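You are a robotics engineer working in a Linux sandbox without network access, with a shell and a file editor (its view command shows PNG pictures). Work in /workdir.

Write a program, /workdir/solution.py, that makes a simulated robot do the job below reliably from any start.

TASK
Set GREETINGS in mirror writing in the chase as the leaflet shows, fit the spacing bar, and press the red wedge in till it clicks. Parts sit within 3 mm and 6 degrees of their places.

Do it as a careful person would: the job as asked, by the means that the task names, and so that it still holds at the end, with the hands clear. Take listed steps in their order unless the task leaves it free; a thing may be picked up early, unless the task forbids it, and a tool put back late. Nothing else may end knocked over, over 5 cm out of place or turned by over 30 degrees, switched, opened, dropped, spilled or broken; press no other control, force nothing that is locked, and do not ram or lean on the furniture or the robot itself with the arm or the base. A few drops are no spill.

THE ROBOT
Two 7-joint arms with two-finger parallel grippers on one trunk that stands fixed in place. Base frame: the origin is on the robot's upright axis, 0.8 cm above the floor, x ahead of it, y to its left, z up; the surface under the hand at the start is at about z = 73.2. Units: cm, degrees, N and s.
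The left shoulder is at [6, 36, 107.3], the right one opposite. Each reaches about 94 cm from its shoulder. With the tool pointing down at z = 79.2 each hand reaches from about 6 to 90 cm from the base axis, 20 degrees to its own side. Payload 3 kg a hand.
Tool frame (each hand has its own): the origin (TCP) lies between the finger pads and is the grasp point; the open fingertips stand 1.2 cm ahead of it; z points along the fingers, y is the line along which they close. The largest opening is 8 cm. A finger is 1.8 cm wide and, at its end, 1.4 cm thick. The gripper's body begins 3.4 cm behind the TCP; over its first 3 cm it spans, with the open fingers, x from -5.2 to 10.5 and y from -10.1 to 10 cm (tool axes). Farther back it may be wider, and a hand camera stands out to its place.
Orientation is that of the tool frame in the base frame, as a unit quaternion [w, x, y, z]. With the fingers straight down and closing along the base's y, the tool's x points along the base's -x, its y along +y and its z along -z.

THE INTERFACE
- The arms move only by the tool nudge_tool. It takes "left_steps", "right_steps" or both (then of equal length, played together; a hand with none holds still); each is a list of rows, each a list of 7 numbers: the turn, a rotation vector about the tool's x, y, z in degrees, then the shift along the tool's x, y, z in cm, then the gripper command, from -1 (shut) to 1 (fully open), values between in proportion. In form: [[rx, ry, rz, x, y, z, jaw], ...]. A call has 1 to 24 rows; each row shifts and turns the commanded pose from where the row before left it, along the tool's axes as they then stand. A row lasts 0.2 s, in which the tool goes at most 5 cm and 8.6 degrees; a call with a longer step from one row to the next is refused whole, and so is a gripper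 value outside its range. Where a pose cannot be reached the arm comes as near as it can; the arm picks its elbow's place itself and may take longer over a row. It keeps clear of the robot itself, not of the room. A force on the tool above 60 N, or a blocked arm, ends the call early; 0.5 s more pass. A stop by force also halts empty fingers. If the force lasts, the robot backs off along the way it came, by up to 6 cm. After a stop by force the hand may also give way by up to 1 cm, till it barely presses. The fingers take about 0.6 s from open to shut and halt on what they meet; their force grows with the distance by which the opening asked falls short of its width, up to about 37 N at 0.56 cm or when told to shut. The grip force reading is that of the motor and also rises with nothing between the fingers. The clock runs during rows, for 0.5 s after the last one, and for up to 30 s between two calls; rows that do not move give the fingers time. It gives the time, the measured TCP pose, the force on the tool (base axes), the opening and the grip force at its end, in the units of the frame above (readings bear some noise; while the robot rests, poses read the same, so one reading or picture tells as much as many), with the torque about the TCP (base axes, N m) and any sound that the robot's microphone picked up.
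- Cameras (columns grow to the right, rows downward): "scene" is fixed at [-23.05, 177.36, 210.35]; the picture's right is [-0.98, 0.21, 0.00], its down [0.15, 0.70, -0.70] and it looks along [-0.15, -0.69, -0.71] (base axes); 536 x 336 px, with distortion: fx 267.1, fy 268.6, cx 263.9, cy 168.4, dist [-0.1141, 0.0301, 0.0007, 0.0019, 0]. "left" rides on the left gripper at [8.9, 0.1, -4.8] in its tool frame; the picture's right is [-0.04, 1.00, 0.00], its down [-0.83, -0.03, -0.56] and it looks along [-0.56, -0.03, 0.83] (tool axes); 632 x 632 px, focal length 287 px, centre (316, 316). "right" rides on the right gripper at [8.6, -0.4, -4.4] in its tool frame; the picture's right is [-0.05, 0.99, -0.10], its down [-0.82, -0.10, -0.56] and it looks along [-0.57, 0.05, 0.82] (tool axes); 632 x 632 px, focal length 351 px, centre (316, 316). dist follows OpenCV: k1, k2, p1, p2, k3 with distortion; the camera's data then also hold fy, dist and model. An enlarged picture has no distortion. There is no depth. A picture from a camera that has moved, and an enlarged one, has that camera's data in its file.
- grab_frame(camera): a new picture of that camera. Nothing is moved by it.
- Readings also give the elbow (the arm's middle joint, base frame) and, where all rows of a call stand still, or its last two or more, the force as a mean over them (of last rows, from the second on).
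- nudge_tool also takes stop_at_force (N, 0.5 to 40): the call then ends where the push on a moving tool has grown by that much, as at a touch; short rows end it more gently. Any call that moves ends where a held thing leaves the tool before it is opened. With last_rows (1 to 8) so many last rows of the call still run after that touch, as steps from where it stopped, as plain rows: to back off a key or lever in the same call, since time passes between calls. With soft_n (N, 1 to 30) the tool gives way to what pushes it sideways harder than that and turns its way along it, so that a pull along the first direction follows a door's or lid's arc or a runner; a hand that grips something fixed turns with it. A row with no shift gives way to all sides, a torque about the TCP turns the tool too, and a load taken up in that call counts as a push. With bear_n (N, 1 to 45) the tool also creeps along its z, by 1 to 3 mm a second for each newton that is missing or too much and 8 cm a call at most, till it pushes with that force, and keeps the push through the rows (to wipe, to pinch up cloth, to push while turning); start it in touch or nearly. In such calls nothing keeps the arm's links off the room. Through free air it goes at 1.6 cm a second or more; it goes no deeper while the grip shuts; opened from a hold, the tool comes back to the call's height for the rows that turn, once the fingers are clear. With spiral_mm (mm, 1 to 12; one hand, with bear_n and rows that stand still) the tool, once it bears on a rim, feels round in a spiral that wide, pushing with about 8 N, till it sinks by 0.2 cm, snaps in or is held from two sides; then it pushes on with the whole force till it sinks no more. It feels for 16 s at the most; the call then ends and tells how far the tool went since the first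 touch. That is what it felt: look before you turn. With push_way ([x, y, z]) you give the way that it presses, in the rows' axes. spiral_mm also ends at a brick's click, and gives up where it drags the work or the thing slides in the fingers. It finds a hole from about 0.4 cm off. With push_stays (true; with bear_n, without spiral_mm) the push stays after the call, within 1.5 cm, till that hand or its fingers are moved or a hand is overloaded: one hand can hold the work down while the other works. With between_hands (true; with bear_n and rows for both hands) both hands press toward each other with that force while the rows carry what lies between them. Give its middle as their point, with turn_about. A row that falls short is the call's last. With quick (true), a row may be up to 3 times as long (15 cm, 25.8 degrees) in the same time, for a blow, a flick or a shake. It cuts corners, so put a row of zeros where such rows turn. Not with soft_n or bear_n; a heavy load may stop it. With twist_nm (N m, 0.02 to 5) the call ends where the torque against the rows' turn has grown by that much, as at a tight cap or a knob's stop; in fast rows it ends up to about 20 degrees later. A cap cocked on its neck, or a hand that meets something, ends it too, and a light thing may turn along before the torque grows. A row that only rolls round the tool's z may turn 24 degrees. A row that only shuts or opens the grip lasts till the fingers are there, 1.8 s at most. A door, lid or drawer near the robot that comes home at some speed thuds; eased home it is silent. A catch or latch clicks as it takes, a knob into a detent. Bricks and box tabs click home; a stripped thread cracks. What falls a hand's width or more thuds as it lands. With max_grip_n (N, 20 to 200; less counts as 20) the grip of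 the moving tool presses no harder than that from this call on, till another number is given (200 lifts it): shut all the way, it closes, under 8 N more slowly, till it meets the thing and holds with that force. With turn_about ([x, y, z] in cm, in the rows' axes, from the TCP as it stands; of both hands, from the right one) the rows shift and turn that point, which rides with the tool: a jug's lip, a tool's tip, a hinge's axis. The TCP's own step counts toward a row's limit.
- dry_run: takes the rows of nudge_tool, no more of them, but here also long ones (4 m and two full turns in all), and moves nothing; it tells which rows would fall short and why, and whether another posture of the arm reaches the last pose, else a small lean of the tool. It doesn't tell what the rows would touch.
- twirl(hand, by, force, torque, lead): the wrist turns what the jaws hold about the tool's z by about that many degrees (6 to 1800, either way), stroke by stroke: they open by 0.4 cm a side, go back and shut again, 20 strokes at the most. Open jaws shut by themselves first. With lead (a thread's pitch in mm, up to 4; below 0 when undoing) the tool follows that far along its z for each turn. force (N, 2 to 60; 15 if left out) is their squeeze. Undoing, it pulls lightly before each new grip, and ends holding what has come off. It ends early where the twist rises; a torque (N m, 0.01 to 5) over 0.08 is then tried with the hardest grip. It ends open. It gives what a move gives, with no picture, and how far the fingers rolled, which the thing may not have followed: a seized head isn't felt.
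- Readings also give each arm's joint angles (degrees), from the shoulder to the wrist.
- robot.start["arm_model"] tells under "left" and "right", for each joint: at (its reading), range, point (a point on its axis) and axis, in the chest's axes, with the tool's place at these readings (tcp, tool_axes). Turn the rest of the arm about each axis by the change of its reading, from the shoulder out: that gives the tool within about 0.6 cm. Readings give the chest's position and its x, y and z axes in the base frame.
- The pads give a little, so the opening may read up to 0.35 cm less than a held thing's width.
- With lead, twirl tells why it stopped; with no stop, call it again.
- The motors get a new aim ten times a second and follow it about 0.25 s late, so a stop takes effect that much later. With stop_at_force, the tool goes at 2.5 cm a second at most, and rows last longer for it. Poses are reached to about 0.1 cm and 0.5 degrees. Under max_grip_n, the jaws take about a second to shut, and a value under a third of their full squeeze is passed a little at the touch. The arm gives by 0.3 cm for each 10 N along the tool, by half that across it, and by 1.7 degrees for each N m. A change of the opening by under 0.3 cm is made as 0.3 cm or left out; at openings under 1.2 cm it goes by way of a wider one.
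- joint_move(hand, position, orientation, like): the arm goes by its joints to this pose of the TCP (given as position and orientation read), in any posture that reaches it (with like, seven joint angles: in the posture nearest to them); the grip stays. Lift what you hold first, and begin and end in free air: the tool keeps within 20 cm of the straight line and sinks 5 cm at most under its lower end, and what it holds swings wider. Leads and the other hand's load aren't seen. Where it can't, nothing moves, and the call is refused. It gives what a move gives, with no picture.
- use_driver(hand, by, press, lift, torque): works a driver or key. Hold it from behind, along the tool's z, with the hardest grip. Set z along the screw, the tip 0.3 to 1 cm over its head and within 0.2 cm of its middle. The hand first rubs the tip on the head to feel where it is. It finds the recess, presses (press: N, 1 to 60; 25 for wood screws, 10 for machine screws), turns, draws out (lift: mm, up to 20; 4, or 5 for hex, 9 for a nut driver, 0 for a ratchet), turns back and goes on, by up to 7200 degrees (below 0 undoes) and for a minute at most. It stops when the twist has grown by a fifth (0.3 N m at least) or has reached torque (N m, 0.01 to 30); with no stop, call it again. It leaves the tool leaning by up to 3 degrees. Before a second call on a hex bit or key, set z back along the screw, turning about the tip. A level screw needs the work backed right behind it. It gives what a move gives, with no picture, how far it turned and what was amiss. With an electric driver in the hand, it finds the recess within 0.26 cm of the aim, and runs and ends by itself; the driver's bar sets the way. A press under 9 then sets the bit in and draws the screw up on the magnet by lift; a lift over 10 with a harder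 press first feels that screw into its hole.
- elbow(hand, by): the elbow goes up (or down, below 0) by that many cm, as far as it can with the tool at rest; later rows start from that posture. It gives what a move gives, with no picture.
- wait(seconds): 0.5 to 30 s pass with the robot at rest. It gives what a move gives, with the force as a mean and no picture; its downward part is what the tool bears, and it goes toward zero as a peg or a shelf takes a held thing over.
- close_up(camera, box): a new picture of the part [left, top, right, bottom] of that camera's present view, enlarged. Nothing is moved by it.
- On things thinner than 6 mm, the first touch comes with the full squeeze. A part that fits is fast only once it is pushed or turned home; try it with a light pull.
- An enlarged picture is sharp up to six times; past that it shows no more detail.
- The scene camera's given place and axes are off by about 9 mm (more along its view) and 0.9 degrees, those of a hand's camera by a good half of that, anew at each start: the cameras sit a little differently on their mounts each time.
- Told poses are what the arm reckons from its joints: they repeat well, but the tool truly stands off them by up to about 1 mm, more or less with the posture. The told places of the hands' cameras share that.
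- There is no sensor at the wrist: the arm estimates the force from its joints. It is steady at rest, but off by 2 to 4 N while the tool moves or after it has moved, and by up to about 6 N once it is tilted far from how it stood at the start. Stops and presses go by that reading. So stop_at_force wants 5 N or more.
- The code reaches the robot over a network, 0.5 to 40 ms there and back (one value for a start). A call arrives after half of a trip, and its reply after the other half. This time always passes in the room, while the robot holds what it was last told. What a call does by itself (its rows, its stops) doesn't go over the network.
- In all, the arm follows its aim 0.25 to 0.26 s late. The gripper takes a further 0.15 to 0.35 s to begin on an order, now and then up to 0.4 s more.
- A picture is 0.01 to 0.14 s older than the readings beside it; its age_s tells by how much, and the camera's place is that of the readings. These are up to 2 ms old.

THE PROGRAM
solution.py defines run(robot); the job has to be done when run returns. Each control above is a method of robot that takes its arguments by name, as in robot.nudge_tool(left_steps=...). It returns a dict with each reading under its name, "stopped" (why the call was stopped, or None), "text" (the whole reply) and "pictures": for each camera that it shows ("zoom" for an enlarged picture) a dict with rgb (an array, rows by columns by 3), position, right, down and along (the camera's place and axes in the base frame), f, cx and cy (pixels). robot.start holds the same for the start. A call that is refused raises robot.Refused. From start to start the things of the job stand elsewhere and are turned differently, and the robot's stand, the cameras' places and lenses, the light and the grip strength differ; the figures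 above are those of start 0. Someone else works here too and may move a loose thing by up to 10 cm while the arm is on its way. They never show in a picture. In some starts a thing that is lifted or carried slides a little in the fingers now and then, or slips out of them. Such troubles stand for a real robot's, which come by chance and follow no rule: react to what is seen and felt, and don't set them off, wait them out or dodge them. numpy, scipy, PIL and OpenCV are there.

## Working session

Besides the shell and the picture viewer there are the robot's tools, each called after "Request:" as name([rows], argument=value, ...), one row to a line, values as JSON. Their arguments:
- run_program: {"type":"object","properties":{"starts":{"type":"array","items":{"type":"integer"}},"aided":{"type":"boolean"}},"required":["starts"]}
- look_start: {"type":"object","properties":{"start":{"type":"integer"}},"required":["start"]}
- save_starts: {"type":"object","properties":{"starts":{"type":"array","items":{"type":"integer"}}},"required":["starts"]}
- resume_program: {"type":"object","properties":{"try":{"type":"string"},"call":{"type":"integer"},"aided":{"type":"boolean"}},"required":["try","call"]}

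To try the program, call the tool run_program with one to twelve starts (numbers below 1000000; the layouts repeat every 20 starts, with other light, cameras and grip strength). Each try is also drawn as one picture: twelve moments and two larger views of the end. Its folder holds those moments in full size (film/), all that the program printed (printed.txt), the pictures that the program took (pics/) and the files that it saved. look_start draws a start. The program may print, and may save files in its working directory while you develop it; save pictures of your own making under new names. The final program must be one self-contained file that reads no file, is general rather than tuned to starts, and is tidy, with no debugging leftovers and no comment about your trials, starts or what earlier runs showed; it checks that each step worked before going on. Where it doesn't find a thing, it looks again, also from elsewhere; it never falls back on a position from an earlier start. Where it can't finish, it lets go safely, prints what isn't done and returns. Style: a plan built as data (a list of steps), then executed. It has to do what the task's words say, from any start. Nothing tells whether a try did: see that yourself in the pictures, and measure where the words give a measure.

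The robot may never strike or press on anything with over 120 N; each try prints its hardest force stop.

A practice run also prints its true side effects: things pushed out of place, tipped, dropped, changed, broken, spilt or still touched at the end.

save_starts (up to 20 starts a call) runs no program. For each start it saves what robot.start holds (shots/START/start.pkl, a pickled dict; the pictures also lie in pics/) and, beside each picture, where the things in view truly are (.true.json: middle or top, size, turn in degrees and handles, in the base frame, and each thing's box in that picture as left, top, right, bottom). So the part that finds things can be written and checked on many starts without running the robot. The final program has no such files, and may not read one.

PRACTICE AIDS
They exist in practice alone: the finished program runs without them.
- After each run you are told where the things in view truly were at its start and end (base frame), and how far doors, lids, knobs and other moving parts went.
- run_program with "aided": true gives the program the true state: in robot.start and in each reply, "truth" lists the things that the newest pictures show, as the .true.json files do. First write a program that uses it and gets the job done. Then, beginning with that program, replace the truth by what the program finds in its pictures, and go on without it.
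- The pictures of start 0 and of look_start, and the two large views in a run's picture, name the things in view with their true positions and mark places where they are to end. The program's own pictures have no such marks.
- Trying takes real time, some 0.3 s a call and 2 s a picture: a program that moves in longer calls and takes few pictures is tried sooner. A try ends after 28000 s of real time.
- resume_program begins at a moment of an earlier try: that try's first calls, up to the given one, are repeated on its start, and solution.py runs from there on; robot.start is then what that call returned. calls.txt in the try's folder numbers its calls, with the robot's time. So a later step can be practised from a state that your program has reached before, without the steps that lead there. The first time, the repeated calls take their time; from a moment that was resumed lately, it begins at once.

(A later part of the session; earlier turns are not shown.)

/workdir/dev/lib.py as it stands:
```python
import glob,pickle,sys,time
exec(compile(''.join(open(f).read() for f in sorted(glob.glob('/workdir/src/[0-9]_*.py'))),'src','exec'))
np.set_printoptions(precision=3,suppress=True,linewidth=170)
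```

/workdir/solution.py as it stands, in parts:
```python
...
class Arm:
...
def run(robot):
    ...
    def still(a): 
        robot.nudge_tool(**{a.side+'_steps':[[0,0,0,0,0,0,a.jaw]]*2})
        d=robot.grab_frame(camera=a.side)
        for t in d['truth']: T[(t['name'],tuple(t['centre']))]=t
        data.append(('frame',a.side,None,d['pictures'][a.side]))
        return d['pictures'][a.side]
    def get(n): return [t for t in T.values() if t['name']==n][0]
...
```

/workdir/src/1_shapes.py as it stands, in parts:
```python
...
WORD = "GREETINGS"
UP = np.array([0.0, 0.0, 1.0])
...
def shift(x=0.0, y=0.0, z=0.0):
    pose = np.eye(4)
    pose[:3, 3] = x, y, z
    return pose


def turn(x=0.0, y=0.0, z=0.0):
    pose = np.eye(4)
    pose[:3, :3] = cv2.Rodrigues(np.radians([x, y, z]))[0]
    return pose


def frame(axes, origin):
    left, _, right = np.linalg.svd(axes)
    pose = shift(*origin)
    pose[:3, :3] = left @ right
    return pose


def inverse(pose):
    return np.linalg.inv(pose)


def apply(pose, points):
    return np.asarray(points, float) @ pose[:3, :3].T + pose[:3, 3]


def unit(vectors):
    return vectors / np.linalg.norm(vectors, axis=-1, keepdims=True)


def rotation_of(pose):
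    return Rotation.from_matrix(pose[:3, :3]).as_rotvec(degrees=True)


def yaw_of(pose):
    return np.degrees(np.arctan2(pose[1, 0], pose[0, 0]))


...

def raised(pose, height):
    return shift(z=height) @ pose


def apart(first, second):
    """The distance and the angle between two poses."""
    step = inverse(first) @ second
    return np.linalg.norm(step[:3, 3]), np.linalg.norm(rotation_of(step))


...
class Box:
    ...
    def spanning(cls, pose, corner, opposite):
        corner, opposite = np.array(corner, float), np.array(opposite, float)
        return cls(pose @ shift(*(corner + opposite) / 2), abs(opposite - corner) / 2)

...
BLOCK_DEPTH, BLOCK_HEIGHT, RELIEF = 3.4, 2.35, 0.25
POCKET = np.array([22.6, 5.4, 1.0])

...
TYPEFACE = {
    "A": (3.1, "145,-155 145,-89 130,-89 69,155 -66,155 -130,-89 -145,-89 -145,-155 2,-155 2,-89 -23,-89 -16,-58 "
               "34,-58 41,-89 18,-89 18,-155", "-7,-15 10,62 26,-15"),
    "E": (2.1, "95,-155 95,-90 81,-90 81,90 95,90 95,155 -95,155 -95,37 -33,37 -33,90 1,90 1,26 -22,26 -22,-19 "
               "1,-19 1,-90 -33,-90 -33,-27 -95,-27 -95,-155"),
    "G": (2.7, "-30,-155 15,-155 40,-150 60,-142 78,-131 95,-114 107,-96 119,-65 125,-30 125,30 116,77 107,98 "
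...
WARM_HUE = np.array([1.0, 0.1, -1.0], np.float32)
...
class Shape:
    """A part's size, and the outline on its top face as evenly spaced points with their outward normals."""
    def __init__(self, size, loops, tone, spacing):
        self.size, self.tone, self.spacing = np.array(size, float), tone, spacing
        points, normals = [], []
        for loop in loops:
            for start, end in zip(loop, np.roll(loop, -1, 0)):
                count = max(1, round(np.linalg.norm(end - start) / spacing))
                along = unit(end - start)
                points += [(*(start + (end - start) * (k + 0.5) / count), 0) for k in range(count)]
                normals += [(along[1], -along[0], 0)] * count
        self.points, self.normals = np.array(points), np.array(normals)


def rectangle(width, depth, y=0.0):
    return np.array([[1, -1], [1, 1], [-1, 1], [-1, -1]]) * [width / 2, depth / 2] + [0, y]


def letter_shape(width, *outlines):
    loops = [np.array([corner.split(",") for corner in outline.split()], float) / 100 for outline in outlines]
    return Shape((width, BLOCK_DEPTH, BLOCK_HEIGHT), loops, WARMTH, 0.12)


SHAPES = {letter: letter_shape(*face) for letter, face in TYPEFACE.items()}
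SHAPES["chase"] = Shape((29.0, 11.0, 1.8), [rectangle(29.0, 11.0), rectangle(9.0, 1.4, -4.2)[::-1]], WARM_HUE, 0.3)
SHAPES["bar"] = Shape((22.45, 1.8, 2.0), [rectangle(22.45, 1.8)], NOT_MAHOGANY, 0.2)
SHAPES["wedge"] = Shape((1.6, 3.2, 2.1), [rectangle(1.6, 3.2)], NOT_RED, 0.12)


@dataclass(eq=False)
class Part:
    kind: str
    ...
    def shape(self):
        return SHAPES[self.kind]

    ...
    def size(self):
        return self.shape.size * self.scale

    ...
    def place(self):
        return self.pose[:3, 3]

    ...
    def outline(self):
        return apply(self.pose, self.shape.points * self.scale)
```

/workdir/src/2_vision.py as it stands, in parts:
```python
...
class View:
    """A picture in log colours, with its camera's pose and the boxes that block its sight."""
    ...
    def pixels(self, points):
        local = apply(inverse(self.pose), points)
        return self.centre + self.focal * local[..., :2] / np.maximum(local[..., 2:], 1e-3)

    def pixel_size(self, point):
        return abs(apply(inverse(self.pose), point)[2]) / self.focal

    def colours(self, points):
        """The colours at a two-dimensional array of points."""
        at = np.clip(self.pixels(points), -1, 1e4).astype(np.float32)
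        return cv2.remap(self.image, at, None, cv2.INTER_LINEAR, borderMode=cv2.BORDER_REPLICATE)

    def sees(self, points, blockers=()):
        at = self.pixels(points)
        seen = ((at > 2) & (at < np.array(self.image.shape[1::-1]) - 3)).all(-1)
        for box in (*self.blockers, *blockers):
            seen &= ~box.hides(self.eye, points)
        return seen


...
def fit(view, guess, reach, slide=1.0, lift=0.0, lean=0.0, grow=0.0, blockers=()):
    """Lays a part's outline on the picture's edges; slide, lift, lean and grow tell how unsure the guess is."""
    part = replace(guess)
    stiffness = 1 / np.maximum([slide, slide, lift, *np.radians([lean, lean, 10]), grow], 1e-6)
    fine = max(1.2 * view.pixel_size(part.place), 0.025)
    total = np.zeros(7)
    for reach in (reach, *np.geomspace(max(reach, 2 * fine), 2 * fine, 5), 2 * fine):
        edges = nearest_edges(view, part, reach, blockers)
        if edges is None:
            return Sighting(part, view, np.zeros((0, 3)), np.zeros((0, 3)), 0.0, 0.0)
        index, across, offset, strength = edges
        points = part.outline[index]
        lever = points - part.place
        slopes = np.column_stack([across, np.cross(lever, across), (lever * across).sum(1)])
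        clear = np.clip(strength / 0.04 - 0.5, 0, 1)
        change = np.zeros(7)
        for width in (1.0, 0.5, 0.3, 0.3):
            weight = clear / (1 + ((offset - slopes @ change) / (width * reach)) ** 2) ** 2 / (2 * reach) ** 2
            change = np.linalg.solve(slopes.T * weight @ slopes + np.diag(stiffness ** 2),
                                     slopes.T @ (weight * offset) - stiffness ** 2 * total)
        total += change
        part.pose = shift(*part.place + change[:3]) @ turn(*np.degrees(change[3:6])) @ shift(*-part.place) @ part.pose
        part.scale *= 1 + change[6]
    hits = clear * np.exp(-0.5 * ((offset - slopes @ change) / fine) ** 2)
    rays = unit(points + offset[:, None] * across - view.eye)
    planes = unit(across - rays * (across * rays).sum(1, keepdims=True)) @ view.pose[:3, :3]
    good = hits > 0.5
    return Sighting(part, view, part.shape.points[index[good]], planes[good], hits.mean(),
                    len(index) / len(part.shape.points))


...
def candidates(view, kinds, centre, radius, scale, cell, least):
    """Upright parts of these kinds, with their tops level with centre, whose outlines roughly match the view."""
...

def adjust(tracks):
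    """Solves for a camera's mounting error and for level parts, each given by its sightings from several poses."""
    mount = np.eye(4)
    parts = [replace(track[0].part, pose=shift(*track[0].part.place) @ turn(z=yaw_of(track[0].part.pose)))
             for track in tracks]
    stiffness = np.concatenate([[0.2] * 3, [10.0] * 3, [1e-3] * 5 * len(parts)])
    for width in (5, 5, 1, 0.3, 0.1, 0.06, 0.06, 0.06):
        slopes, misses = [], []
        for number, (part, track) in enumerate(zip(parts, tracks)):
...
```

```bash
cd /workdir; python3 - <<'E'
import re
s=open('src/1_shapes.py').read()
s=s.replace("POCKET = np.array([22.6, 5.4, 1.0])","POCKET_LENGTH, POCKET_WIDTH, POCKET_DEPTH = 22.6, 5.3, 1.0\nLETTER_GAP, TRAY_FLOOR = 0.016, 0.4")
s=s.replace("""                points += [(*(start + (end - start) * (k + 0.5) / count), 0) for k in range(count)]""","""                points += [start + (end - start) * (k + 0.5) / count for k in range(count)]""")
s=s.replace("""def rectangle(width, depth, y=0.0):
    return np.array([[1, -1], [1, 1], [-1, 1], [-1, -1]]) * [width / 2, depth / 2] + [0, y]
""","""def rectangle(width, depth):
    return np.array([[1, -1, 0], [1, 1, 0], [-1, 1, 0], [-1, -1, 0]]) * [width / 2, depth / 2, 0]
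""")
s=s.replace("""[corner.split(",") for corner in outline.split()]""","""[(*corner.split(","), 0) for corner in outline.split()]""")
s=s.replace("""SHAPES["chase"] = Shape((29.0, 11.0, 1.8), [rectangle(29.0, 11.0), rectangle(9.0, 1.4, -4.2)[::-1]], WARM_HUE, 0.3)""","""FRONT_PLATE = rectangle(9.0, 1.4)[::-1] + [0, -4.2, 0.1]
SHAPES["chase"] = Shape((29.0, 11.0, 1.8), [rectangle(29.0, 11.0), FRONT_PLATE], WARM_HUE, 0.3)""")
s=s.replace("""NOT_RED, 0.12)
""","""NOT_RED, 0.12)
LETTERS = tuple(TYPEFACE)
SPARES = tuple(letter for letter in LETTERS if letter not in WORD)
REVERSIBLE = ("I", "O", "bar", "wedge")
""")
open('src/1_shapes.py','w').write(s)

s=open('src/2_vision.py').read()
s=s.replace("""    stiffness = 1 / np.maximum([slide, slide, lift, *np.radians([lean, lean, 10]), grow], 1e-6)
    fine = max(1.2 * view.pixel_size(part.place), 0.025)
    total = np.zeros(7)
""","""    fine = max(1.2 * view.pixel_size(part.place), 0.025)
    # The unknowns: shift, turn, growth, and how much blur fattens the face.
    stiffness = 1 / np.maximum([slide, slide, lift, *np.radians([lean, lean, 10]), grow, fine], 1e-6)
    total = np.zeros(8)
""")
s=s.replace("(lever * across).sum(1)])\n        clear","(lever * across).sum(1), np.ones(len(index))])\n        clear")
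s=s.replace("change = np.zeros(7)","change = np.zeros(8)")
s=s.replace("""        index, across, offset, strength = edges
""","""        index, across, offset, strength = edges
        offset -= total[7]
""")
s=s.replace("rays = unit(points + offset[:, None] * across - view.eye)","rays = unit(points + (offset - change[7])[:, None] * across - view.eye)")
s=s.replace("/ (2 * reach) ** 2","/ reach ** 2")
i=s.index("def adjust(tracks)")
s=s[:i]+'''def recognise(view, kinds, centre, radius, scale):
    """Sightings of the upright parts of these kinds around centre, whose height is about that of their tops."""
    cell = {"chase": 0.5, "bar": 0.25}.get(kinds[0], 0.125)
    rough = candidates(view, kinds, centre, radius, scale, cell, 0.36)
    sightings = []
    for score, guess in rough[:400]:
        if any(other > score + 0.16 and np.linalg.norm(rival.place - guess.place) < 1.5 for other, rival in rough):
            continue
        unsure = {"lift": 0.05, "grow": 0.1} if guess.kind in SPARES else {"lift": 1.0}
        sighting = fit(view, guess, 2 * cell, lean=1.0, **unsure)
        if sighting.match > (0.72 if guess.kind in LETTERS else 0.56) and sighting.visible > 0.6:
            sightings.append(sighting)
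    kept = []
    for sighting in sorted(sightings, key=lambda each: -each.merit):
        if all(other.part.box.distance(sighting.part.outline - 0.8 * UP).min() > -0.2 for other in kept):
            kept.append(sighting)
    return kept


def adjust(tracks):
    """Solves for a camera's mounting error and for level parts, each given by its sightings from several poses."""
    parts = [replace(track[0].part, pose=levelled(track[0].part.pose)) for track in tracks]
    middle = np.mean([part.place for part in parts], 0)
    # The shared unknowns: the mount's shift and turn, and the slight tilt of the arm's own reckoning.
    stiffness = np.concatenate([[0.1] * 3, [5.0] * 3, [20.0] * 2, [1e-3] * 5 * len(parts)])
    shared = np.zeros(8)
    for width in (5, 5, 1, 0.3, 0.1, 0.06, 0.06, 0.06):
        mount = shift(*shared[:3]) @ turn(*np.degrees(shared[3:6]))
        sag = shift(*middle) @ turn(*np.degrees(shared[6:])) @ shift(*-middle)
        slopes, misses = [], []
        for number, (part, track) in enumerate(zip(parts, tracks)):
            for sighting in track:
                camera = sag @ sighting.view.told @ mount
                lever = sighting.points * part.scale @ part.pose[:3, :3].T
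                local = apply(inverse(camera), part.place + lever)
                planes = sighting.planes @ camera[:3, :3].T
                rows = np.zeros((len(local), len(stiffness)))
                rows[:, :8] = -np.column_stack([sighting.planes, np.cross(local, sighting.planes),
                                                np.cross(part.place + lever - middle, planes)[:, :2]])
                rows[:, 8 + 5 * number:13 + 5 * number] = np.column_stack(
                    [planes, np.cross(lever, planes)[:, 2], (lever * planes).sum(1)])
                slopes.append(rows)
                misses.append((local * sighting.planes).sum(1))
        slopes, misses = np.vstack(slopes), np.concatenate(misses)
        weight = 1 / (1 + (misses / width) ** 2) ** 2
        pull = stiffness ** 2 * np.pad(shared, (0, 5 * len(parts)))
        change = -np.linalg.solve(slopes.T * weight @ slopes + np.diag(stiffness ** 2),
                                  slopes.T @ (weight * misses) + pull)
        shared += change[:8]
        for part, own in zip(parts, change[8:].reshape(-1, 5)):
            part.pose = shift(*own[:3]) @ part.pose @ turn(z=np.degrees(own[3]))
            part.scale *= 1 + own[4]
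    return mount, parts, np.median(abs(misses))


LEAFLET_WIDTH, LEAFLET_HEIGHT, LEAFLET_LEAN = 42.0, 29.7, 26.0
NOT_PAPER = np.array([0.7, -0.6, -0.7], np.float32)


def find_leaflet(views, chase, table):
    """The leaning leaflet behind the chase as a box, found by its paper's lower and side edges, or None."""
    foot = [(0, y, 0, 0, 0, -1) for y in np.linspace(-20, 20, 14)]
    sides = [(0, side * LEAFLET_WIDTH / 2, z, 0, side, 0) for side in (-1, 1) for z in (1, 2.5, 4, 6, 8)]
    points, normals = (apply(turn(y=LEAFLET_LEAN), half) for half in np.hsplit(np.array(foot + sides), 2))
    x, y = np.meshgrid(np.arange(5, 40, 0.6), np.arange(-25, 25, 0.8))
    places = np.column_stack([chase.place[0] + x.ravel(), chase.place[1] + y.ravel(), np.full(x.size, table)])
    best, pose = 0.4, None
    for yaw in range(-36, 37, 2):
        at = places[:, None] + apply(turn(z=yaw), points)
        out = 0.7 * apply(turn(z=yaw), normals)
        votes, looks = 0, 0.3
        for view in views:
            seen = view.sees(at)
            votes += seen * np.clip((view.colours(at + out) - view.colours(at - out)) @ NOT_PAPER / 0.4, -1, 1)
            looks += seen
        score = (votes / looks).mean(1)
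        if score.max() > best:
            best, pose = score.max(), shift(*places[score.argmax()]) @ turn(z=yaw) @ turn(y=LEAFLET_LEAN)
    if pose is None:
        return None
    return Box.spanning(pose, (-1.0, -LEAFLET_WIDTH / 2 - 1.5, -2), (20, LEAFLET_WIDTH / 2 + 1.5, LEAFLET_HEIGHT + 1))


'''
open('src/2_vision.py','w').write(s)
s=open('src/1_shapes.py').read()
s=s.replace('''def raised(pose, height):''','''def levelled(pose):
    return shift(*pose[:3, 3]) @ turn(z=yaw_of(pose))


def wrapped(angle, middle=0.0):
    return (angle - middle + 180) % 360 - 180 + middle


def raised(pose, height):''')
open('src/1_shapes.py','w').write(s)
E
cat > src/3_arm.py <<'E'
# ---------------------------------------------------------------- arms

DOWNWARD = turn(y=180)
FINGERTIP, PAD_MIDDLE, PAD_HALF, WIDEST = 1.22, 0.32, 0.9, 8.0


class Trouble(Exception):
    """Something did not go as expected; the step looks again and has another go."""


def hand_pose(place, yaw, tilt=0.0):
    """Fingers down with the camera toward the robot at yaw 0; a tilt about the closing line raises the camera."""
    return shift(*place) @ turn(z=yaw) @ turn(y=tilt) @ DOWNWARD


def finger_boxes(tool, opening):
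    inner = opening / 2
    return [Box.spanning(tool, (-wide, side * (inner + near), top), (wide, side * (inner + far), bottom))
            for side in (-1, 1) for wide, near, far, top, bottom in
            ((PAD_HALF, 0, 1.45, -0.6, FINGERTIP), (1.0, 0.6, 2.0, -1.4, -0.6), (1.1, 0.8, 2.6, -3.4, -1.4))]


PALM = Box.spanning(np.eye(4), (-2.5, -10.2, -11), (2.5, 10.2, -3.4))
FINGER_SKIN = np.vstack([box.skin(0.4) for box in finger_boxes(np.eye(4), 1e-3)])


class Arm:
    """One arm with its gripper and its hand camera."""

    def __init__(self, robot, side):
        self.robot, self.side = robot, side
        self.sign = 1 if side == "left" else -1
        self.reading = robot.start
        self.aim = self.pose
        self.opening = self.width
        self.load = None
        self.parked = False
        self.mount = np.eye(4)
        self.lens = View(robot.start["pictures"][side], self.mount)
        self.camera = inverse(self.pose) @ self.lens.told
        eye = self.camera[:3, 3]
        body = [PALM, Box.spanning(np.eye(4), eye + [-1.8, -2.4, -4.5], eye + [2.2, 2.4, 0.9]),
                Box.spanning(np.eye(4), (-5.3, -2, -10), (0, 2, -4.5)),
                Box.spanning(np.eye(4), (-6.5, -6.5, -26), (6.5, 6.5, -11))]
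        self.body_skin = np.vstack([box.skin(spacing) for box, spacing in zip(body, (2, 1, 1.5, 5))])
        model = robot.start["arm_model"][side]
        shoulder, elbow, wrist, flange = (np.array(model["point"][k]) for k in (0, 3, 4, 6))
        self.shoulder = np.array(robot.start["chest position"]) + shoulder @ np.array(robot.start["chest axes"])
        self.upper_arm, self.forearm = np.linalg.norm(elbow - shoulder), np.linalg.norm(wrist - elbow)
        self.hand_length = abs((model["tcp"] - wrist) @ model["axis"][6])
        self.wrist_offset = np.linalg.norm(np.cross(flange - wrist, model["axis"][6]))
        self.roll_range = np.sort(self.sign * np.array(model["range"][6]))

    @property
    def pose(self):
        w, x, y, z = self.reading[f"{self.side}_orientation"]
        return frame(Rotation.from_quat([x, y, z, w]).as_matrix(), self.reading[f"{self.side}_position"])

    @property
    def width(self):
        return self.reading[f"{self.side}_gripper_width"]

    @property
    def force(self):
        return np.array(self.reading[f"{self.side}_ft_force"])

    def skin(self, opening):
        """Points all over the hand, in the tool's frame."""
        fingers = FINGER_SKIN + np.sign(FINGER_SKIN[:, 1:2]) * [0, opening / 2, 0]
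        return np.vstack([fingers, self.body_skin])

    def posture(self, tool):
        """With the elbow up: the reach to spare, the wrist's bend, and its roll."""
        axis = tool[:3, 2]
        flange = tool[:3, 3] - self.hand_length * axis - self.shoulder
        forearm = unit(flange)
        for _ in range(3):
            outward = unit(forearm - axis * (forearm @ axis))
            wrist = flange - self.wrist_offset * outward
            span = np.linalg.norm(wrist)
            cosine = (span ** 2 + self.forearm ** 2 - self.upper_arm ** 2) / (2 * span * self.forearm)
            slope = np.arcsin(wrist[2] / span) - np.arccos(min(cosine, 1)) - np.radians(12)
            forearm = np.append(unit(wrist[:2]) * np.cos(slope), np.sin(slope))
        bend = np.degrees(np.arccos(forearm @ axis)) * (1 if outward @ unit(flange) > -0.2 else -1)
        roll = np.degrees(np.arctan2(-outward @ tool[:3, 1], -outward @ tool[:3, 0]))
        return self.upper_arm + self.forearm - span, bend, wrapped(roll, self.roll_range.mean())

    def strain(self, tool):
        """Zero for an easy pose, growing toward the arm's limits, infinite beyond them."""
        spare, bend, roll = self.posture(tool)
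        roll_left = min(roll - self.roll_range[0], self.roll_range[1] - roll)
        if spare < 0.35 or bend < 10 or roll_left < 7:
            return np.inf
        return max(0, 1 - spare / 2) + max(0, 1 - bend / 22) + max(0, 1 - roll_left / 30)

    def heading(self, tool):
        """The hand's yaw, counted the way round that the wrist can turn."""
        x, y, _ = tool[:3, 3] - self.shoulder
        yaw = np.degrees(np.arctan2(-tool[0, 1], tool[1, 1]))
        return wrapped(yaw, np.degrees(np.arctan2(y, x)) + self.posture(tool)[2])

    def between(self, waypoints, pace):
        """Poses one row apart along straight lines through the waypoints."""
        poses = []
        for start, end in zip(waypoints, waypoints[1:]):
            spin = self.heading(end) - self.heading(start)
            if apart(start, end)[1] < 15:
                spin = wrapped(spin)
            lean = rotation_of(inverse(turn(z=spin) @ start) @ end)
            way = end[:3, 3] - start[:3, 3]
            count = int(max(np.linalg.norm(way) / pace, (abs(spin) + np.linalg.norm(lean)) / 8.2)) + 1
            for share in np.arange(1, count + 1) / count:
                axes = (turn(z=share * spin) @ start @ turn(*share * lean))[:3, :3]
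                poses.append(frame(axes, start[:3, 3] + share * way))
        return poses

    def rows(self, poses):
        steps = [inverse(before) @ after for before, after in zip([self.aim, *poses], poses)]
        return [[float(value) for value in (*rotation_of(step), *step[:3, 3], 2 * self.opening / WIDEST - 1)]
                for step in steps]

    def reaches(self, waypoints):
        """Whether the robot itself finds this path in reach."""
        poses = []
        for leg in zip([self.aim, *waypoints], waypoints):
            poses += self.between(leg, 100)[::-12][::-1]
        try:
            reply = self.robot.dry_run(**{f"{self.side}_steps": self.rows(poses)})
        except self.robot.Refused:
            return False
        return "would fall short" not in reply["text"]

    def move(self, *waypoints, pace=4.5, dwell=0, **options):
        """Goes through the waypoints and tells why the robot stopped on the way, if it did."""
        self.parked = False
        poses = self.between([self.aim, *waypoints], pace)
        poses += [waypoints[-1] if waypoints else self.aim] * dwell
        for first in range(0, len(poses), 24):
            batch = poses[first:first + 24]
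            self.reading = self.robot.nudge_tool(**{f"{self.side}_steps": self.rows(batch)}, **options)
            self.aim = self.pose if self.reading["stopped"] or "bear_n" in options else batch[-1]
            if self.reading["stopped"]:
                return self.reading["stopped"]
        return None

    def go(self, *waypoints, **options):
        """A move through free air, which has to arrive."""
        stopped = self.move(*waypoints, **options)
        if stopped:
            raise Trouble(f"the {self.side} hand was stopped: {stopped}")
        if self.astray():
            self.move(dwell=3)
        if self.astray():
            self.aim = self.pose
            if self.move(waypoints[-1], dwell=1, stop_at_force=10) or self.astray():
                self.aim = self.pose
                raise Trouble(f"the {self.side} hand fell short of its pose")

    def astray(self):
        distance, angle = apart(self.aim, self.pose)
        return distance > 0.25 or angle > 1.2

    def settle(self, target):
        """Trims away the small error that the joints' friction leaves, and keeps that trim for the next moves."""
        for _ in range(3):
            distance, angle = apart(target, self.pose)
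            if distance < 0.035 and angle < 0.3:
                return
            if self.move(target @ inverse(self.pose) @ self.aim):
                raise Trouble(f"the {self.side} hand was stopped: {self.reading['stopped']}")
            self.aim = target

    def set_jaws(self, opening):
        self.opening = min(opening, WIDEST)
        self.move(dwell=4)

    def blockers(self):
        boxes = [*finger_boxes(self.pose, self.width), Box(self.pose @ PALM.pose, PALM.half)]
        return [Box(box.pose, box.half + 0.06) for box in boxes]

    def snap(self):
        picture = self.robot.grab_frame(camera=self.side)["pictures"][self.side]
        return View(picture, self.mount, self.blockers())

    def zoom(self, points):
        """An enlarged picture that takes in these points, as far as they are in view."""
        self.lens.pose = self.pose @ self.camera @ self.mount
        limit = np.array(self.lens.image.shape[1::-1])
        at = np.clip(self.lens.pixels(points), 0, limit)
        side = int(np.clip(np.ptp(at, axis=0).max(), limit.min() / 6, limit.min()))
        left, top = np.clip((at.min(0) + at.max(0) - side) / 2, 0, limit - side).astype(int).tolist()
        if side > 0.85 * limit.min():
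            return self.snap()
        reply = self.robot.close_up(camera=self.side, box=[left, top, left + side, top + side])
        return View(reply["pictures"]["zoom"], self.mount, self.blockers())


E
cat > src/4_bench.py <<'E'
# ---------------------------------------------------------------- what lies where, and getting about

NOMINAL_TABLE = 73.7
CRUISE = 3.8


def ring(centre, radius):
    angles = np.radians(np.arange(0, 360, 30))
    return centre + radius * np.column_stack([np.cos(angles), np.sin(angles), 0 * angles])


class Bench:
    """Keeps track of the things on the table, and moves the hands among them."""

    def __init__(self, robot):
        self.arms = [Arm(robot, "right"), Arm(robot, "left")]
        self.table = NOMINAL_TABLE
        self.scale = 1.0
        self.chase = None
        self.leaflet = None
        self.loose = []
        self.seated = []

    def in_chase(self):
        """The seated parts, which are recorded in the chase's frame, in the base frame."""
        return [replace(part, pose=self.chase.pose @ part.pose) for part in self.seated]

    def obstacles(self, but=()):
        parts = [*self.loose, *self.in_chase(), *filter(None, [self.chase])]
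        return [part.box for part in parts if part not in but] + [*filter(None, [self.leaflet])]

    def clearance(self, points, obstacles):
        """How near the points come to the table or an obstacle, up to 1 cm."""
        least = min(1.0, points[:, 2].min() - self.table - TRAY_FLOOR)
        low = points[points[:, 2] < self.table + 6]
        for box in obstacles:
            near = points if box is self.leaflet else low
            least = box.distance(near).min(initial=least)
        return least

    def route(self, arm, start, goal, opening, load=None):
        """Waypoints from start to goal, over the parts and clear of the leaflet, or None."""
        skin = arm.skin(opening)
        if load:
            skin = np.vstack([skin, load.box.skin(1.5)])
        leave, arrive = (raised(pose, max(0, self.table + CRUISE - apply(pose, skin)[:, 2].min()))
                         for pose in (start, goal))
        for back in (0, 6, 12, 20):
            detour = [shift(x=-np.clip(pose[0, 3] - 45, 0, back)) @ pose for pose in (leave, arrive)] if back else []
            waypoints = [leave, *detour, arrive]
            if self.leaflet is None:
                return [*waypoints, goal]
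            gaps = [self.leaflet.distance(apply(pose, skin)).min() for pose in [leave, *arm.between(waypoints, 3)]]
            if min(gaps) > min(gaps[0], gaps[-1], 1.5) - 0.2:
                return [*waypoints, goal]
        return None

    def travel(self, arm, goal, opening=None):
        for other in self.arms:
            if other is not arm:
                self.park(other)
        self.cross(arm, goal, opening)

    def cross(self, arm, goal, opening=None):
        waypoints = self.route(arm, arm.aim, goal, max(arm.width, opening or 0), arm.load)
        if waypoints is None:
            raise Trouble("the leaflet is in the way")
        if opening is not None:
            if apart(arm.aim, waypoints[0])[0] > 0.1:
                arm.go(waypoints[0], pace=2)
            arm.opening = opening
        arm.go(*waypoints, pace=2.5 if arm.load else 4.5, dwell=1)

    def park(self, arm):
        if not arm.parked:
            self.cross(arm, hand_pose((44, 44 * arm.sign, self.table + 24), -20 * arm.sign))
            arm.parked = True

    def viewpoint(self, arm, target, distance, swing=0, tilt=10):
        """A free pose from which the camera sees the target as steeply as can be, with its rank, or None."""
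        x, y, _ = target - arm.shoulder
        yaw = np.degrees(np.arctan2(y, x)) + swing
        obstacles = self.obstacles()
        options = itertools.product((0, 8, 16, 24, 32), (22, 30), (1.0, 0.6, 0.3))
        for rank, (lower, ahead, share) in enumerate(sorted(options, key=lambda o: o[0] + o[1] - 30 * o[2])):
            sight = np.array([-np.sin(np.radians(ahead)), 0, np.cos(np.radians(ahead))])
            pose = (hand_pose(target, yaw - swing * (1 - share), tilt - lower)
                    @ shift(*-(arm.camera[:3, 3] + distance * sight)))
            if arm.strain(pose) < 0.6 and self.clearance(apply(pose, arm.skin(WIDEST)) - 3 * UP, obstacles) >= 1:
                return rank, pose
        return None

    def face(self, target, distance):
        """Brings the better placed hand's camera over the target and returns that arm, or None."""
        options = [(found[0], np.linalg.norm(target - arm.shoulder), arm, found[1])
                   for arm in self.arms if (found := self.viewpoint(arm, target, distance))]
        if not options:
            return None
        *_, arm, pose = min(options, key=lambda option: option[:2])
        self.travel(arm, pose, WIDEST)
        return arm

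    def top_height(self, kind):
        return self.table + SHAPES[kind].size[2] * self.scale + (0 if kind == "chase" else TRAY_FLOOR)

    def spot(self, view, kinds, centre, radius):
        return recognise(view, kinds, np.array([*centre[:2], self.top_height(kinds[0])]), radius, self.scale)

    def scan(self, arm, centre, radius):
        """Looks around centre and brings the record of the loose parts there up to date."""
        view = arm.zoom(ring(centre, radius))
        seen = [sighting.part for kinds in (LETTERS, ("wedge",), ("bar",))
                for sighting in self.spot(view, kinds, centre, max(radius + 1, 14 * (kinds == ("bar",))))]
        fixed = [part.box for part in self.in_chase()] + [*filter(None, [self.leaflet])]
        seen = [part for part in seen if all(box.distance(part.place - 0.5 * UP) > 0 for box in fixed)]
        fresh = []
        for part in seen:
            known = next((old for old in self.loose if old.kind == part.kind and old not in fresh
                          and np.linalg.norm(old.place - part.place) < 1.5), part)
            if part.kind in REVERSIBLE and apart(known.pose, part.pose)[1] > 90:
                part.pose = part.pose @ turn(z=180)
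            known.pose, known.scale = levelled(part.pose), part.scale
            fresh.append(known)
        unseen = [old for old in self.loose if old not in fresh
                  and all(part.box.distance(old.place - UP) > 0 for part in fresh)
                  and (np.linalg.norm((old.outline - centre)[:, :2], axis=1).max() > radius
                       or not view.sees(old.outline).all())]
        self.loose = fresh + unseen
        return fresh

    def search(self, enough, first=()):
        """Scans the places given and then the whole table, nearest the chase's ends first, until it has enough."""
        x, y, z = self.chase.place
        offsets = sorted(itertools.product((0, 12, -18), (30, -28, 0, 16, -14, 46, -42)),
                         key=lambda offset: abs(offset[0]) + abs(abs(offset[1]) - 29))
        sweep = [(np.array([x + ahead, y + aside, z]), 17) for ahead, aside in offsets]
        for centre, radius in [*((place, 13) for place in first), *sweep]:
            if enough():
                return True
            arm = self.face(centre, 1.6 * radius)
            if arm:
                self.scan(arm, centre, radius)
        return bool(enough())

    def survey(self):
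        """Finds the chase and the leaflet from high above."""
        views, sightings = [], []
        for x, y, tilt in ((52, 20, -12), (48, 32, 0), (60, 16, -5)):
            for arm in self.arms:
                self.cross(arm, hand_pose((x, y * arm.sign, self.table + 28), 0, tilt), WIDEST)
            for arm in self.arms:
                views.append(arm.snap())
                sightings += self.spot(views[-1], ("chase",), (70, y * arm.sign), 42)
            if sightings:
                self.chase = max(sightings, key=lambda sighting: sighting.merit).part
                self.leaflet = find_leaflet(views, self.chase, self.table)
            if self.leaflet:
                break
        if not self.chase:
            raise Trouble("the chase is nowhere to be seen")
        self.overviews = views

    def calibrate(self, arm, kinds, centre, radius):
        """Works out how the hand's camera really sits from views all round some parts, and returns those parts."""
        tracks = []
        for swing, tilt, distance in ((-55, 15, 21), (0, -12, 27), (0, 25, 19), (55, 0, 25), (100, 20, 21)):
            found = self.viewpoint(arm, centre, distance, -arm.sign * swing, tilt)
            if not found:
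                continue
            self.travel(arm, found[1], WIDEST)
            for sighting in self.spot(arm.zoom(ring(centre, radius)), kinds, centre, radius + 2):
                part = sighting.part
                track = next((track for track in tracks if track[0].part.kind == part.kind
                              and np.less(apart(track[0].part.pose, part.pose), (2.5, 5)).all()), None)
                if track:
                    track.append(sighting)
                else:
                    tracks.append([sighting])
        tracks = [track for track in tracks if len(track) >= 4]
        if not tracks:
            raise Trouble(f"too few views to calibrate the {arm.side} camera")
        mount, parts, miss = adjust(tracks)
        if miss > 0.03:
            raise Trouble(f"the {arm.side} camera's views disagree")
        arm.mount = mount
        return parts

    def nearest_first(self, place):
        return sorted(self.arms, key=lambda arm: np.linalg.norm(place - arm.shoulder))

    def calibrate_cameras(self):
        """One camera is calibrated on the letters, the other on the chase, which gives the table's height too."""
        def letters():
            return [part.place for part in self.loose if part.kind in LETTERS]

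        self.loose = []
        if not self.search(lambda: len(letters()) >= 4):
            raise Trouble("the letters are nowhere to be seen")
        middle = np.median(letters(), 0)
        near, far = self.nearest_first(middle)
        self.loose = self.calibrate(near, LETTERS, middle, 11)
        self.relocate_chase()
        self.chase = self.calibrate(far, ("chase",), self.chase.place, 16)[0]
        self.scale = self.chase.scale
        self.table = self.chase.place[2] - self.chase.size[2]
        for view, arm in zip(self.overviews, itertools.cycle(self.arms)):
            view.pose = view.told @ arm.mount
        self.leaflet = find_leaflet(self.overviews, self.chase, self.table) or self.leaflet

    def relocate_chase(self):
        """Finds the chase again, wherever it may have been pushed."""
        for offset, distance in (((0, 0, 0), 30), ((-8, 10, 0), 36), ((-8, -10, 0), 36)):
            arm = self.face(self.chase.place + offset, distance)
            found = arm and self.spot(arm.snap(), ("chase",), self.chase.place, 32)
            if found:
                self.chase.pose = levelled(found[0].part.pose)
                return
        raise Trouble("the chase is no longer to be seen")


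E
cat > dev/foot_survey.py <<'E'
import pickle,time
np.set_printoptions(precision=3,suppress=True,linewidth=170)
def run(robot):
    global adjust
    _adj=adjust
    def adjust(tracks):
        r=_adj(tracks);print('adjust',[len(t) for t in tracks],r[0][:3,3],rotation_of(r[0]),'miss',round(r[2],4),'match',np.round([s.match for s in tracks[0]],2),'scales',np.array([p.scale for p in r[1] if p.kind not in SPARES]),'z',np.array([p.place[2] for p in r[1] if p.kind not in SPARES]));return r
    T={}
    def note(d):
        for t in d.get('truth',[]): T[(t['name'],tuple(t['centre']))]=t
        return d
    note(robot.start)
    g=robot.grab_frame;robot.grab_frame=lambda **k:note(g(**k))
    c=robot.close_up;robot.close_up=lambda **k:note(c(**k))
    def cmp(parts):
        o=[]
        for p in parts:
            t=min((t for t in T.values() if 'tray' not in t['name']),key=lambda t:np.linalg.norm(p.place[:2]-t['centre'][:2]))
            ok=(t['name']==f'letter {p.kind.lower()} block') or (len(p.kind)>1 and p.kind in t['name'])
            o.append(f"{p.kind}{'' if ok else '!='+t['name']} {p.place[0]-t['centre'][0]:.2f} {p.place[1]-t['centre'][1]:.2f} {p.place[2]-t['foot_top_z'][1]:.2f} {wrapped(yaw_of(p.pose)-t['yaw']):.0f}")
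        print(len(o),' | '.join(o))
    t0=time.process_time()
    b=Bench(robot);b.survey();cmp([b.chase])
    b.calibrate_cameras();cmp([b.chase]+b.loose)
    b.loose=[]
    from collections import Counter
    b.search(lambda: not Counter([*WORD,'bar','wedge'])-Counter(p.kind for p in b.loose));cmp(b.loose)
    if b.leaflet: print('leaflet',apply(b.leaflet.pose,[-b.leaflet.half[0]+1,0,-b.leaflet.half[2]+2]),yaw_of(b.leaflet.pose),[(t['centre'],t['yaw']) for t in T.values() if 'leaflet' in t['name']])
    print('cpu',time.process_time()-t0)
    pickle.dump(dict(T=list(T.values()),mounts={a.side:a.mount for a in b.arms},table=b.table,scale=b.scale,chase=b.chase.pose,leaflet=b.leaflet and (b.leaflet.pose,b.leaflet.half),loose=[(p.kind,p.pose,p.scale) for p in b.loose]),open('state.pkl','wb'))
E
cat src/[1-4]_*.py dev/foot_survey.py > solution.py
python3 - <<'E'
exec(open('/workdir/dev/lib.py').read())
class R: pass
r=R();r.start=pickle.load(open('/workdir/shots/0/start.pkl','rb'))
for s in('left','right'):
    a=Arm(r,s);print(a.posture(a.pose),r.start[s+'_joint angles'],a.heading(a.pose),len(a.skin(3)),a.hand_length,a.wrist_offset)
print(a.posture(hand_pose((55,-14,74.8),90)),a.posture(hand_pose((68,-16,98),0,-28)),a.posture(hand_pose((71.67,-14.6,86.41),0,31.5)))
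E
```

```text
(np.float64(29.04689361050741), np.float64(47.50364189720484), np.float64(21.36456456628622)) [17.0, -1.7, 4.4, 134.2, 0.2, 47.4, 21.2] 0.11459163542045658 1232 20.700415999999997 8.79535243775302
(np.float64(26.616614859680617), np.float64(56.2588295898374), np.float64(-12.973201112169008)) [7.6, -5.4, 5.4, 129.3, 0.6, 56.1, 12.5] 0.11459152082899848 1232 20.707810000000002 8.804629136651302
(np.float64(25.499185944418457), np.float64(19.467464048329468), np.float64(65.81891454835053)) (np.float64(23.244711358167365), np.float64(17.873396678788595), np.float64(-36.85845030448829)) (np.float64(0.09323017523421129), np.float64(106.70589097958474), np.float64(-15.631617657046519))
```

Request:
run_program(starts=[0], aided=true)

```text
start 0: the program ran to its end; ended at 141 s after 67 calls; force stops 0; side effects: none; picture: runs/006_start0/film.png
truly, at the start (base frame, cm): type chase middle [67.6, -14.5, 74.1], turned -91.0 degrees; letter g block middle [72.4, 20.9, 74.8], turned 16.0 degrees; letter r block middle [66.1, 11.3, 74.8], turned 167.0 degrees; letter e block middle [70.4, 10.6, 74.8], turned -125.0 degrees; letter e block middle [67.9, 27.9, 74.8], turned 16.0 degrees; letter t block middle [67.2, 15.9, 74.8], turned 69.0 degrees; letter i block middle [78.9, 8.0, 74.8], turned 20.0 degrees; letter n block middle [75.3, 24.8, 74.8], turned 144.0 degrees; letter g block middle [80.5, 20.8, 74.8], turned 114.0 degrees; letter s block middle [72.5, 15.0, 74.8], turned -13.0 degrees; spacing bar middle [68.1, -43.7, 74.6], turned -12.0 degrees; red wedge middle [68.5, -38.1, 74.6], turned 109.0 degrees; letter o block middle [66.8, 22.6, 74.9], turned -102.0 degrees; type tray middle [73.1, 18.6, 73.6], turned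 -102.0 degrees; letter a block middle [79.5, 14.6, 74.8], turned 81.0 degrees; furniture tray middle [68.7, -41.6, 73.6], turned -115.0 degrees
truly, at the end (base frame, cm): type chase middle [67.6, -14.5, 74.1], turned -91.0 degrees; letter g block middle [72.4, 20.9, 74.8], turned 16.0 degrees; letter r block middle [66.1, 11.3, 74.8], turned 167.0 degrees; letter e block middle [70.4, 10.6, 74.8], turned -125.0 degrees; letter e block middle [67.9, 27.9, 74.8], turned 16.0 degrees; letter t block middle [67.2, 15.9, 74.8], turned 69.0 degrees; letter i block middle [78.9, 8.0, 74.8], turned 20.0 degrees; letter n block middle [75.3, 24.8, 74.8], turned 144.0 degrees; letter g block middle [80.5, 20.8, 74.8], turned 114.0 degrees; letter s block middle [72.5, 15.0, 74.8], turned -13.0 degrees; spacing bar middle [68.1, -43.7, 74.6], turned -12.0 degrees; red wedge middle [68.5, -38.1, 74.6], turned 109.0 degrees; letter a block middle [79.5, 14.6, 74.8], turned 81.0 degrees; type tray middle [73.1, 18.6, 73.6], turned -102.0 degrees; letter o block middle [66.8, 22.6, 74.9], turned -102.0 degrees; type leaflet middle [96.1, -17.4, 86.5], turned -96.0 degrees
1 chase -0.00 0.15 -1.03 -1
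adjust [4, 4, 4] [ 0.168 -0.181 -0.173] [0.273 0.265 0.06 ] miss 0.0076 match [0.76 0.78 0.75 0.73] scales [] z []
adjust [5] [-0.16   0.498  0.861] [-0.087  0.291  0.131] miss 0.0099 match [0.76 0.74 0.74 0.67 0.67] scales [0.955] z [74.874]
4 chase 0.01 -0.01 -0.03 -1 | A 0.02 -0.07 0.10 0 | L 0.04 -0.09 0.12 0 | O 0.12 0.00 0.01 -180
14 A 0.16 -0.08 -0.20 1 | R 0.12 -0.01 -0.41 -0 | E 0.13 0.05 -0.37 0 | S 0.10 -0.02 -0.18 1 | T 0.17 -0.02 -0.18 -1 | I 0.18 -0.02 -0.27 0 | wedge 0.05 0.07 -0.13 -0 | bar -0.01 0.04 -0.21 179 | G 0.24 -0.08 -0.32 -1 | O 0.14 0.01 -0.30 -179 | E 0.14 0.01 -0.33 0 | L 0.06 -0.11 0.00 0 | G 0.26 -0.08 -0.46 0 | N 0.13 -0.03 -0.15 -0
leaflet [ 87.014 -16.315  73.155] -7.999999999999998 [([96.1, -17.4, 86.5], -96.0)]
cpu 32.666259053999994
```

```bash
cd /workdir; cat >> dev/lib.py <<'E'
import json,os
def load(run,n):
    f=glob.glob(f'/workdir/runs/{run:03d}_*/pics/{n:03d}_*.png')[0]
    p={k:(np.array(v) if isinstance(v,list) else v) for k,v in json.load(open(f[:-3]+'json')).items()};p['rgb']=cv2.imread(f)[...,::-1].copy();return p
def state(run): return pickle.load(open(glob.glob(f'/workdir/runs/{run:03d}_*/state.pkl')[0],'rb'))
def draw(v,parts,col=(0,255,0),gamma=.75):
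    im=(255*(np.clip(np.exp(v.image)-6,0,255)/255)**gamma).astype(np.uint8)[...,::-1].copy()
    for p in parts:
        for u,s in zip(v.pixels(p.outline),v.sees(p.outline)):
            if abs(u).max()<2000: cv2.circle(im,(int(round(u[0])),int(round(u[1]))),0,col if s else (255,0,0),-1)
    return np.ascontiguousarray(im[::-1,::-1])
E
ls runs/006*/pics/*.png | xargs -n1 basename | tr '\n' ' '; python3 - <<'E'
exec(open('/workdir/dev/lib.py').read())
S=state(6)
fs=sorted(glob.glob('/workdir/runs/006*/pics/*zoom.png'));ns=[int(os.path.basename(f)[:3]) for f in fs]
ims=[]
for n in ns[:6]:
    v=View(load(6,n),S['mounts']['left']);o=[];ps=[]
    for k,pose,sc in S['loose']:
        if k in LETTERS and k not in SPARES:
            pose=pose.copy();pose[2,3]=75.87;pose[0,3]-=.15
            s=fit(v,Part(k,pose,.955),.25,lift=.01,grow=.1,lean=.1);o.append(f'{k} {s.match:.2f} {s.part.scale:.3f}');ps.append(s.part)
    print(n,round(v.pixel_size(pose[:3,3]),3),o)
    ims.append(draw(v,ps))
    c=candidates(v,LETTERS,np.array([73,18,76.4]),13,1.0,.125,.36);print([(p.kind,round(s,2).item()) for s,p in c[:14]],len(c))
cv2.imwrite('out/a.jpg',np.hstack(ims[:3]))
E
```

```text
000_left.png 000_right.png 000_scene.png 003_right.png 004_left.png 008_zoom.png 012_zoom.png 016_zoom.png 020_zoom.png 024_zoom.png 028_zoom.png 031_zoom.png 035_zoom.png 037_zoom.png 041_zoom.png 045_zoom.png 048_zoom.png 050_zoom.png 053_zoom.png 055_zoom.png 058_zoom.png 062_right.png 064_right.png 067_zoom.png 069_right.png 071_zoom.png 074_right.png 078_zoom.png 082_zoom.png 086_zoom.png 8 0.056 ['R 0.77 0.926', 'E 0.69 0.945', 'S 0.77 0.939', 'T 0.63 0.972', 'I 0.77 0.962', 'G 0.68 0.941', 'E 0.85 0.943', 'G 0.79 0.929', 'N 0.69 0.949']
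[('O', 0.95), ('G', 0.88), ('L', 0.86), ('O', 0.85), ('I', 0.84), ('S', 0.84), ('G', 0.83), ('E', 0.82), ('O', 0.82), ('N', 0.81), ('E', 0.8), ('A', 0.8), ('L', 0.79), ('T', 0.78)] 242
12 0.061 ['R 0.00 0.955', 'E 0.00 0.955', 'S 0.00 0.955', 'T 0.00 0.955', 'I 0.00 0.955', 'G 0.00 0.955', 'E 0.00 0.955', 'G 0.00 0.955', 'N 0.00 0.955']
[] 0
16 0.049 ['R 0.87 0.939', 'E 0.78 0.943', 'S 0.85 0.951', 'T 0.79 0.954', 'I 0.86 0.929', 'G 0.00 0.955', 'E 0.00 0.955', 'G 0.00 0.955', 'N 0.00 0.955']
[('S', 0.88), ('I', 0.82), ('E', 0.82), ('T', 0.81), ('R', 0.78), ('L', 0.77), ('L', 0.75), ('I', 0.72), ('I', 0.72), ('I', 0.71), ('E', 0.69), ('L', 0.67), ('L', 0.67), ('A', 0.66)] 138
20 0.046 ['R 0.00 0.955', 'E 0.00 0.955', 'S 0.00 0.955', 'T 0.00 0.955', 'I 0.00 0.955', 'G 0.00 0.955', 'E 0.00 0.955', 'G 0.00 0.955', 'N 0.00 0.955']
[] 0
24 0.046 ['R 0.86 0.943', 'E 0.78 0.945', 'S 0.74 0.939', 'T 0.79 0.951', 'I 0.59 0.967', 'G 0.77 0.939', 'E 0.68 0.951', 'G 0.80 0.939', 'N 0.79 0.947']
[('O', 0.88), ('L', 0.87), ('I', 0.84), ('I', 0.84), ('G', 0.84), ('G', 0.83), ('E', 0.82), ('A', 0.81), ('R', 0.81), ('E', 0.8), ('S', 0.8), ('N', 0.78), ('T', 0.77), ('L', 0.75)] 250
28 0.052 ['R 0.00 0.955', 'E 0.00 0.955', 'S 0.00 0.955', 'T 0.00 0.955', 'I 0.00 0.955', 'G 0.00 0.955', 'E 0.00 0.955', 'G 0.00 0.955', 'N 0.00 0.955']
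[] 0
```

View /workdir/out/a.jpg

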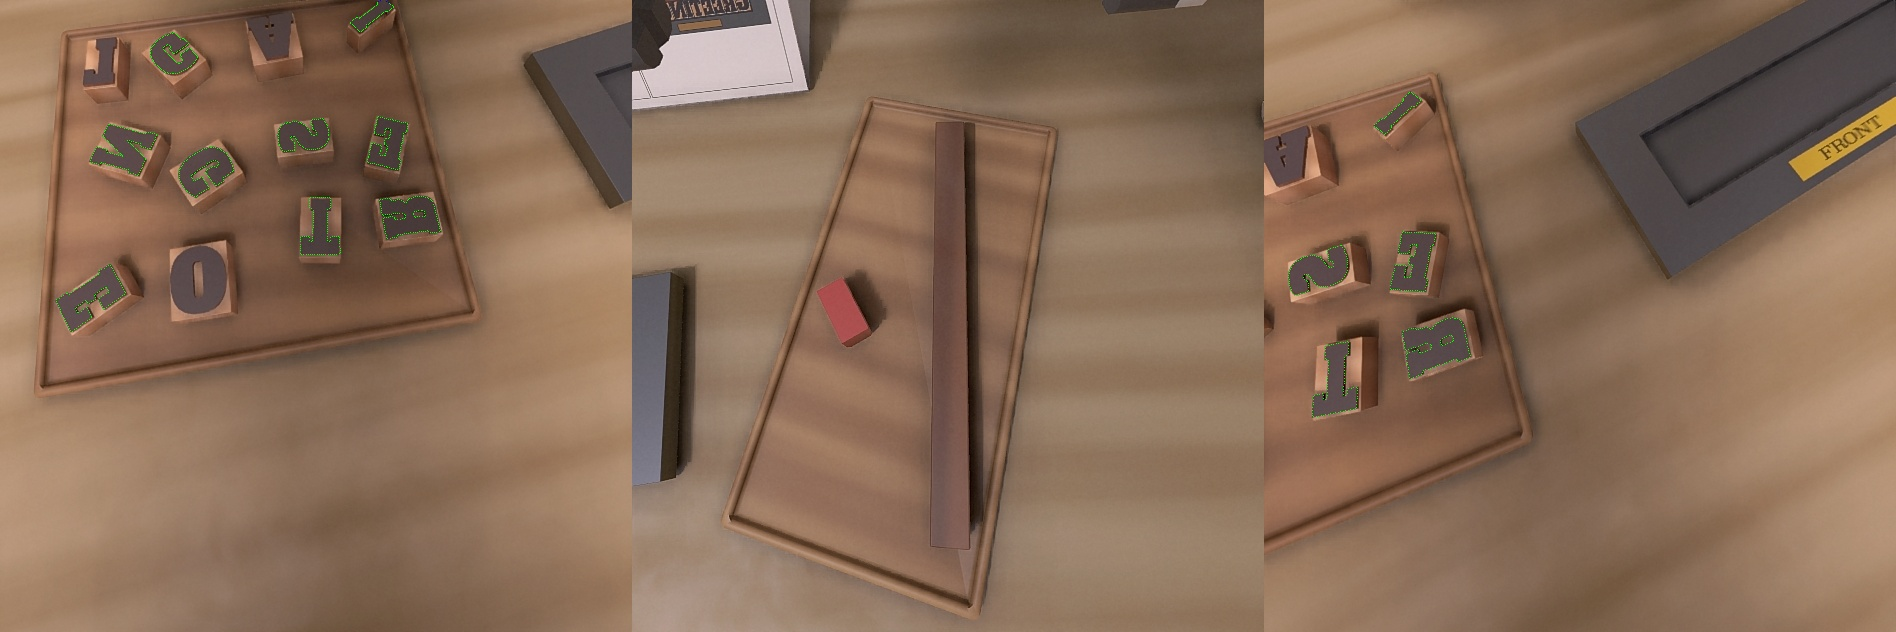

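```bash
cd /workdir; python3 - <<'E'
exec(open('/workdir/dev/lib.py').read())
S=state(6)
np.set_printoptions(precision=0,linewidth=200)
def prof(v,p):
    P=p.outline;o=p.shape.normals@p.pose[:3,:3].T;al=np.cross(UP,o);ac=unit(np.cross(al,P-v.eye));ac*=np.sign((ac*o).sum(1))[:,None]
    fl=(unit(v.eye-P)*o).sum(1);px=v.pixel_size(p.place)
    c=np.exp(v.colours(P[:,None]+np.arange(-5,9)[:,None]*px*ac[:,None]))-6
    for name,m in(('bright',(fl<0)&(c[:,8,0]>np.percentile(c[fl<0,8,0],60))),('flank',fl>.8*fl.max())):
        q=c[m].mean(0);print(name,round(px,3),'Y',q@[.299,.587,.114],'R-B',q[:,0]-q[:,2])
v=View(load(6,16),S['mounts']['left'])
k,pose,sc=[l for l in S['loose'] if l[0]=='T'][0]
s=fit(v,Part(k,pose,.955),.25,lift=.01,grow=.1,lean=.1);prof(v,s.part)
u=v.pixels(s.part.place).astype(int);a=load(6,16)['rgb'][u[1]-50:u[1]+50,u[0]-50:u[0]+50,::-1]
D=pickle.load(open('dev/geo11.pkl','rb'));x=pickle.load(open('dev/masks.pkl','rb'))[1];m=shift(*x[:3])@turn(*np.degrees(x[3:6]))
t,p=[(t,p) for k,s_,t,p in D if k=='letter' and t['name'][7]=='n'][0]
v=View(p,m);s=fit(v,Part('N',shift(*t['centre'][:2],t['foot_top_z'][1])@turn(z=t['yaw'])),.2,grow=.1);prof(v,s.part);print(s.match,s.part.scale)
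u=v.pixels(s.part.place).astype(int);b=p['rgb'][u[1]-50:u[1]+50,u[0]-80:u[0]+20,::-1]
c=load(6,62)['rgb'][200:300,250:350,::-1]
cv2.imwrite('out/a.png',cv2.resize(np.hstack([a,b,c]),None,fx=5,fy=5,interpolation=cv2.INTER_NEAREST))
E
```

```text
bright 0.048 Y [ 55.  55.  55.  55.  53.  64. 118. 129. 124. 115. 114. 115. 115. 110.] R-B [14. 14. 14. 15. 22. 40. 65. 82. 86. 84. 83. 83. 82. 80.]
flank 0.048 Y [ 55.  55.  56.  57.  50.  22.  28.  80. 103.  87.  85.  87.  89.  90.] R-B [14. 14. 14. 15. 18. 25. 36. 52. 60. 61. 61. 62. 64. 65.]
bright 0.009 Y [ 62.  62.  62.  63.  68.  88. 114. 131. 135. 136. 136. 137. 140. 142.] R-B [15. 15. 16. 20. 28. 43. 59. 72. 79. 81. 81. 82. 83. 83.]
flank 0.009 Y [61. 60. 61. 61. 59. 57. 55. 53. 54. 54. 53. 53. 53. 52.] R-B [14. 14. 15. 18. 25. 35. 44. 49. 50. 50. 50. 49. 49. 49.]
0.8869376976569031 1.0018520525525187
```

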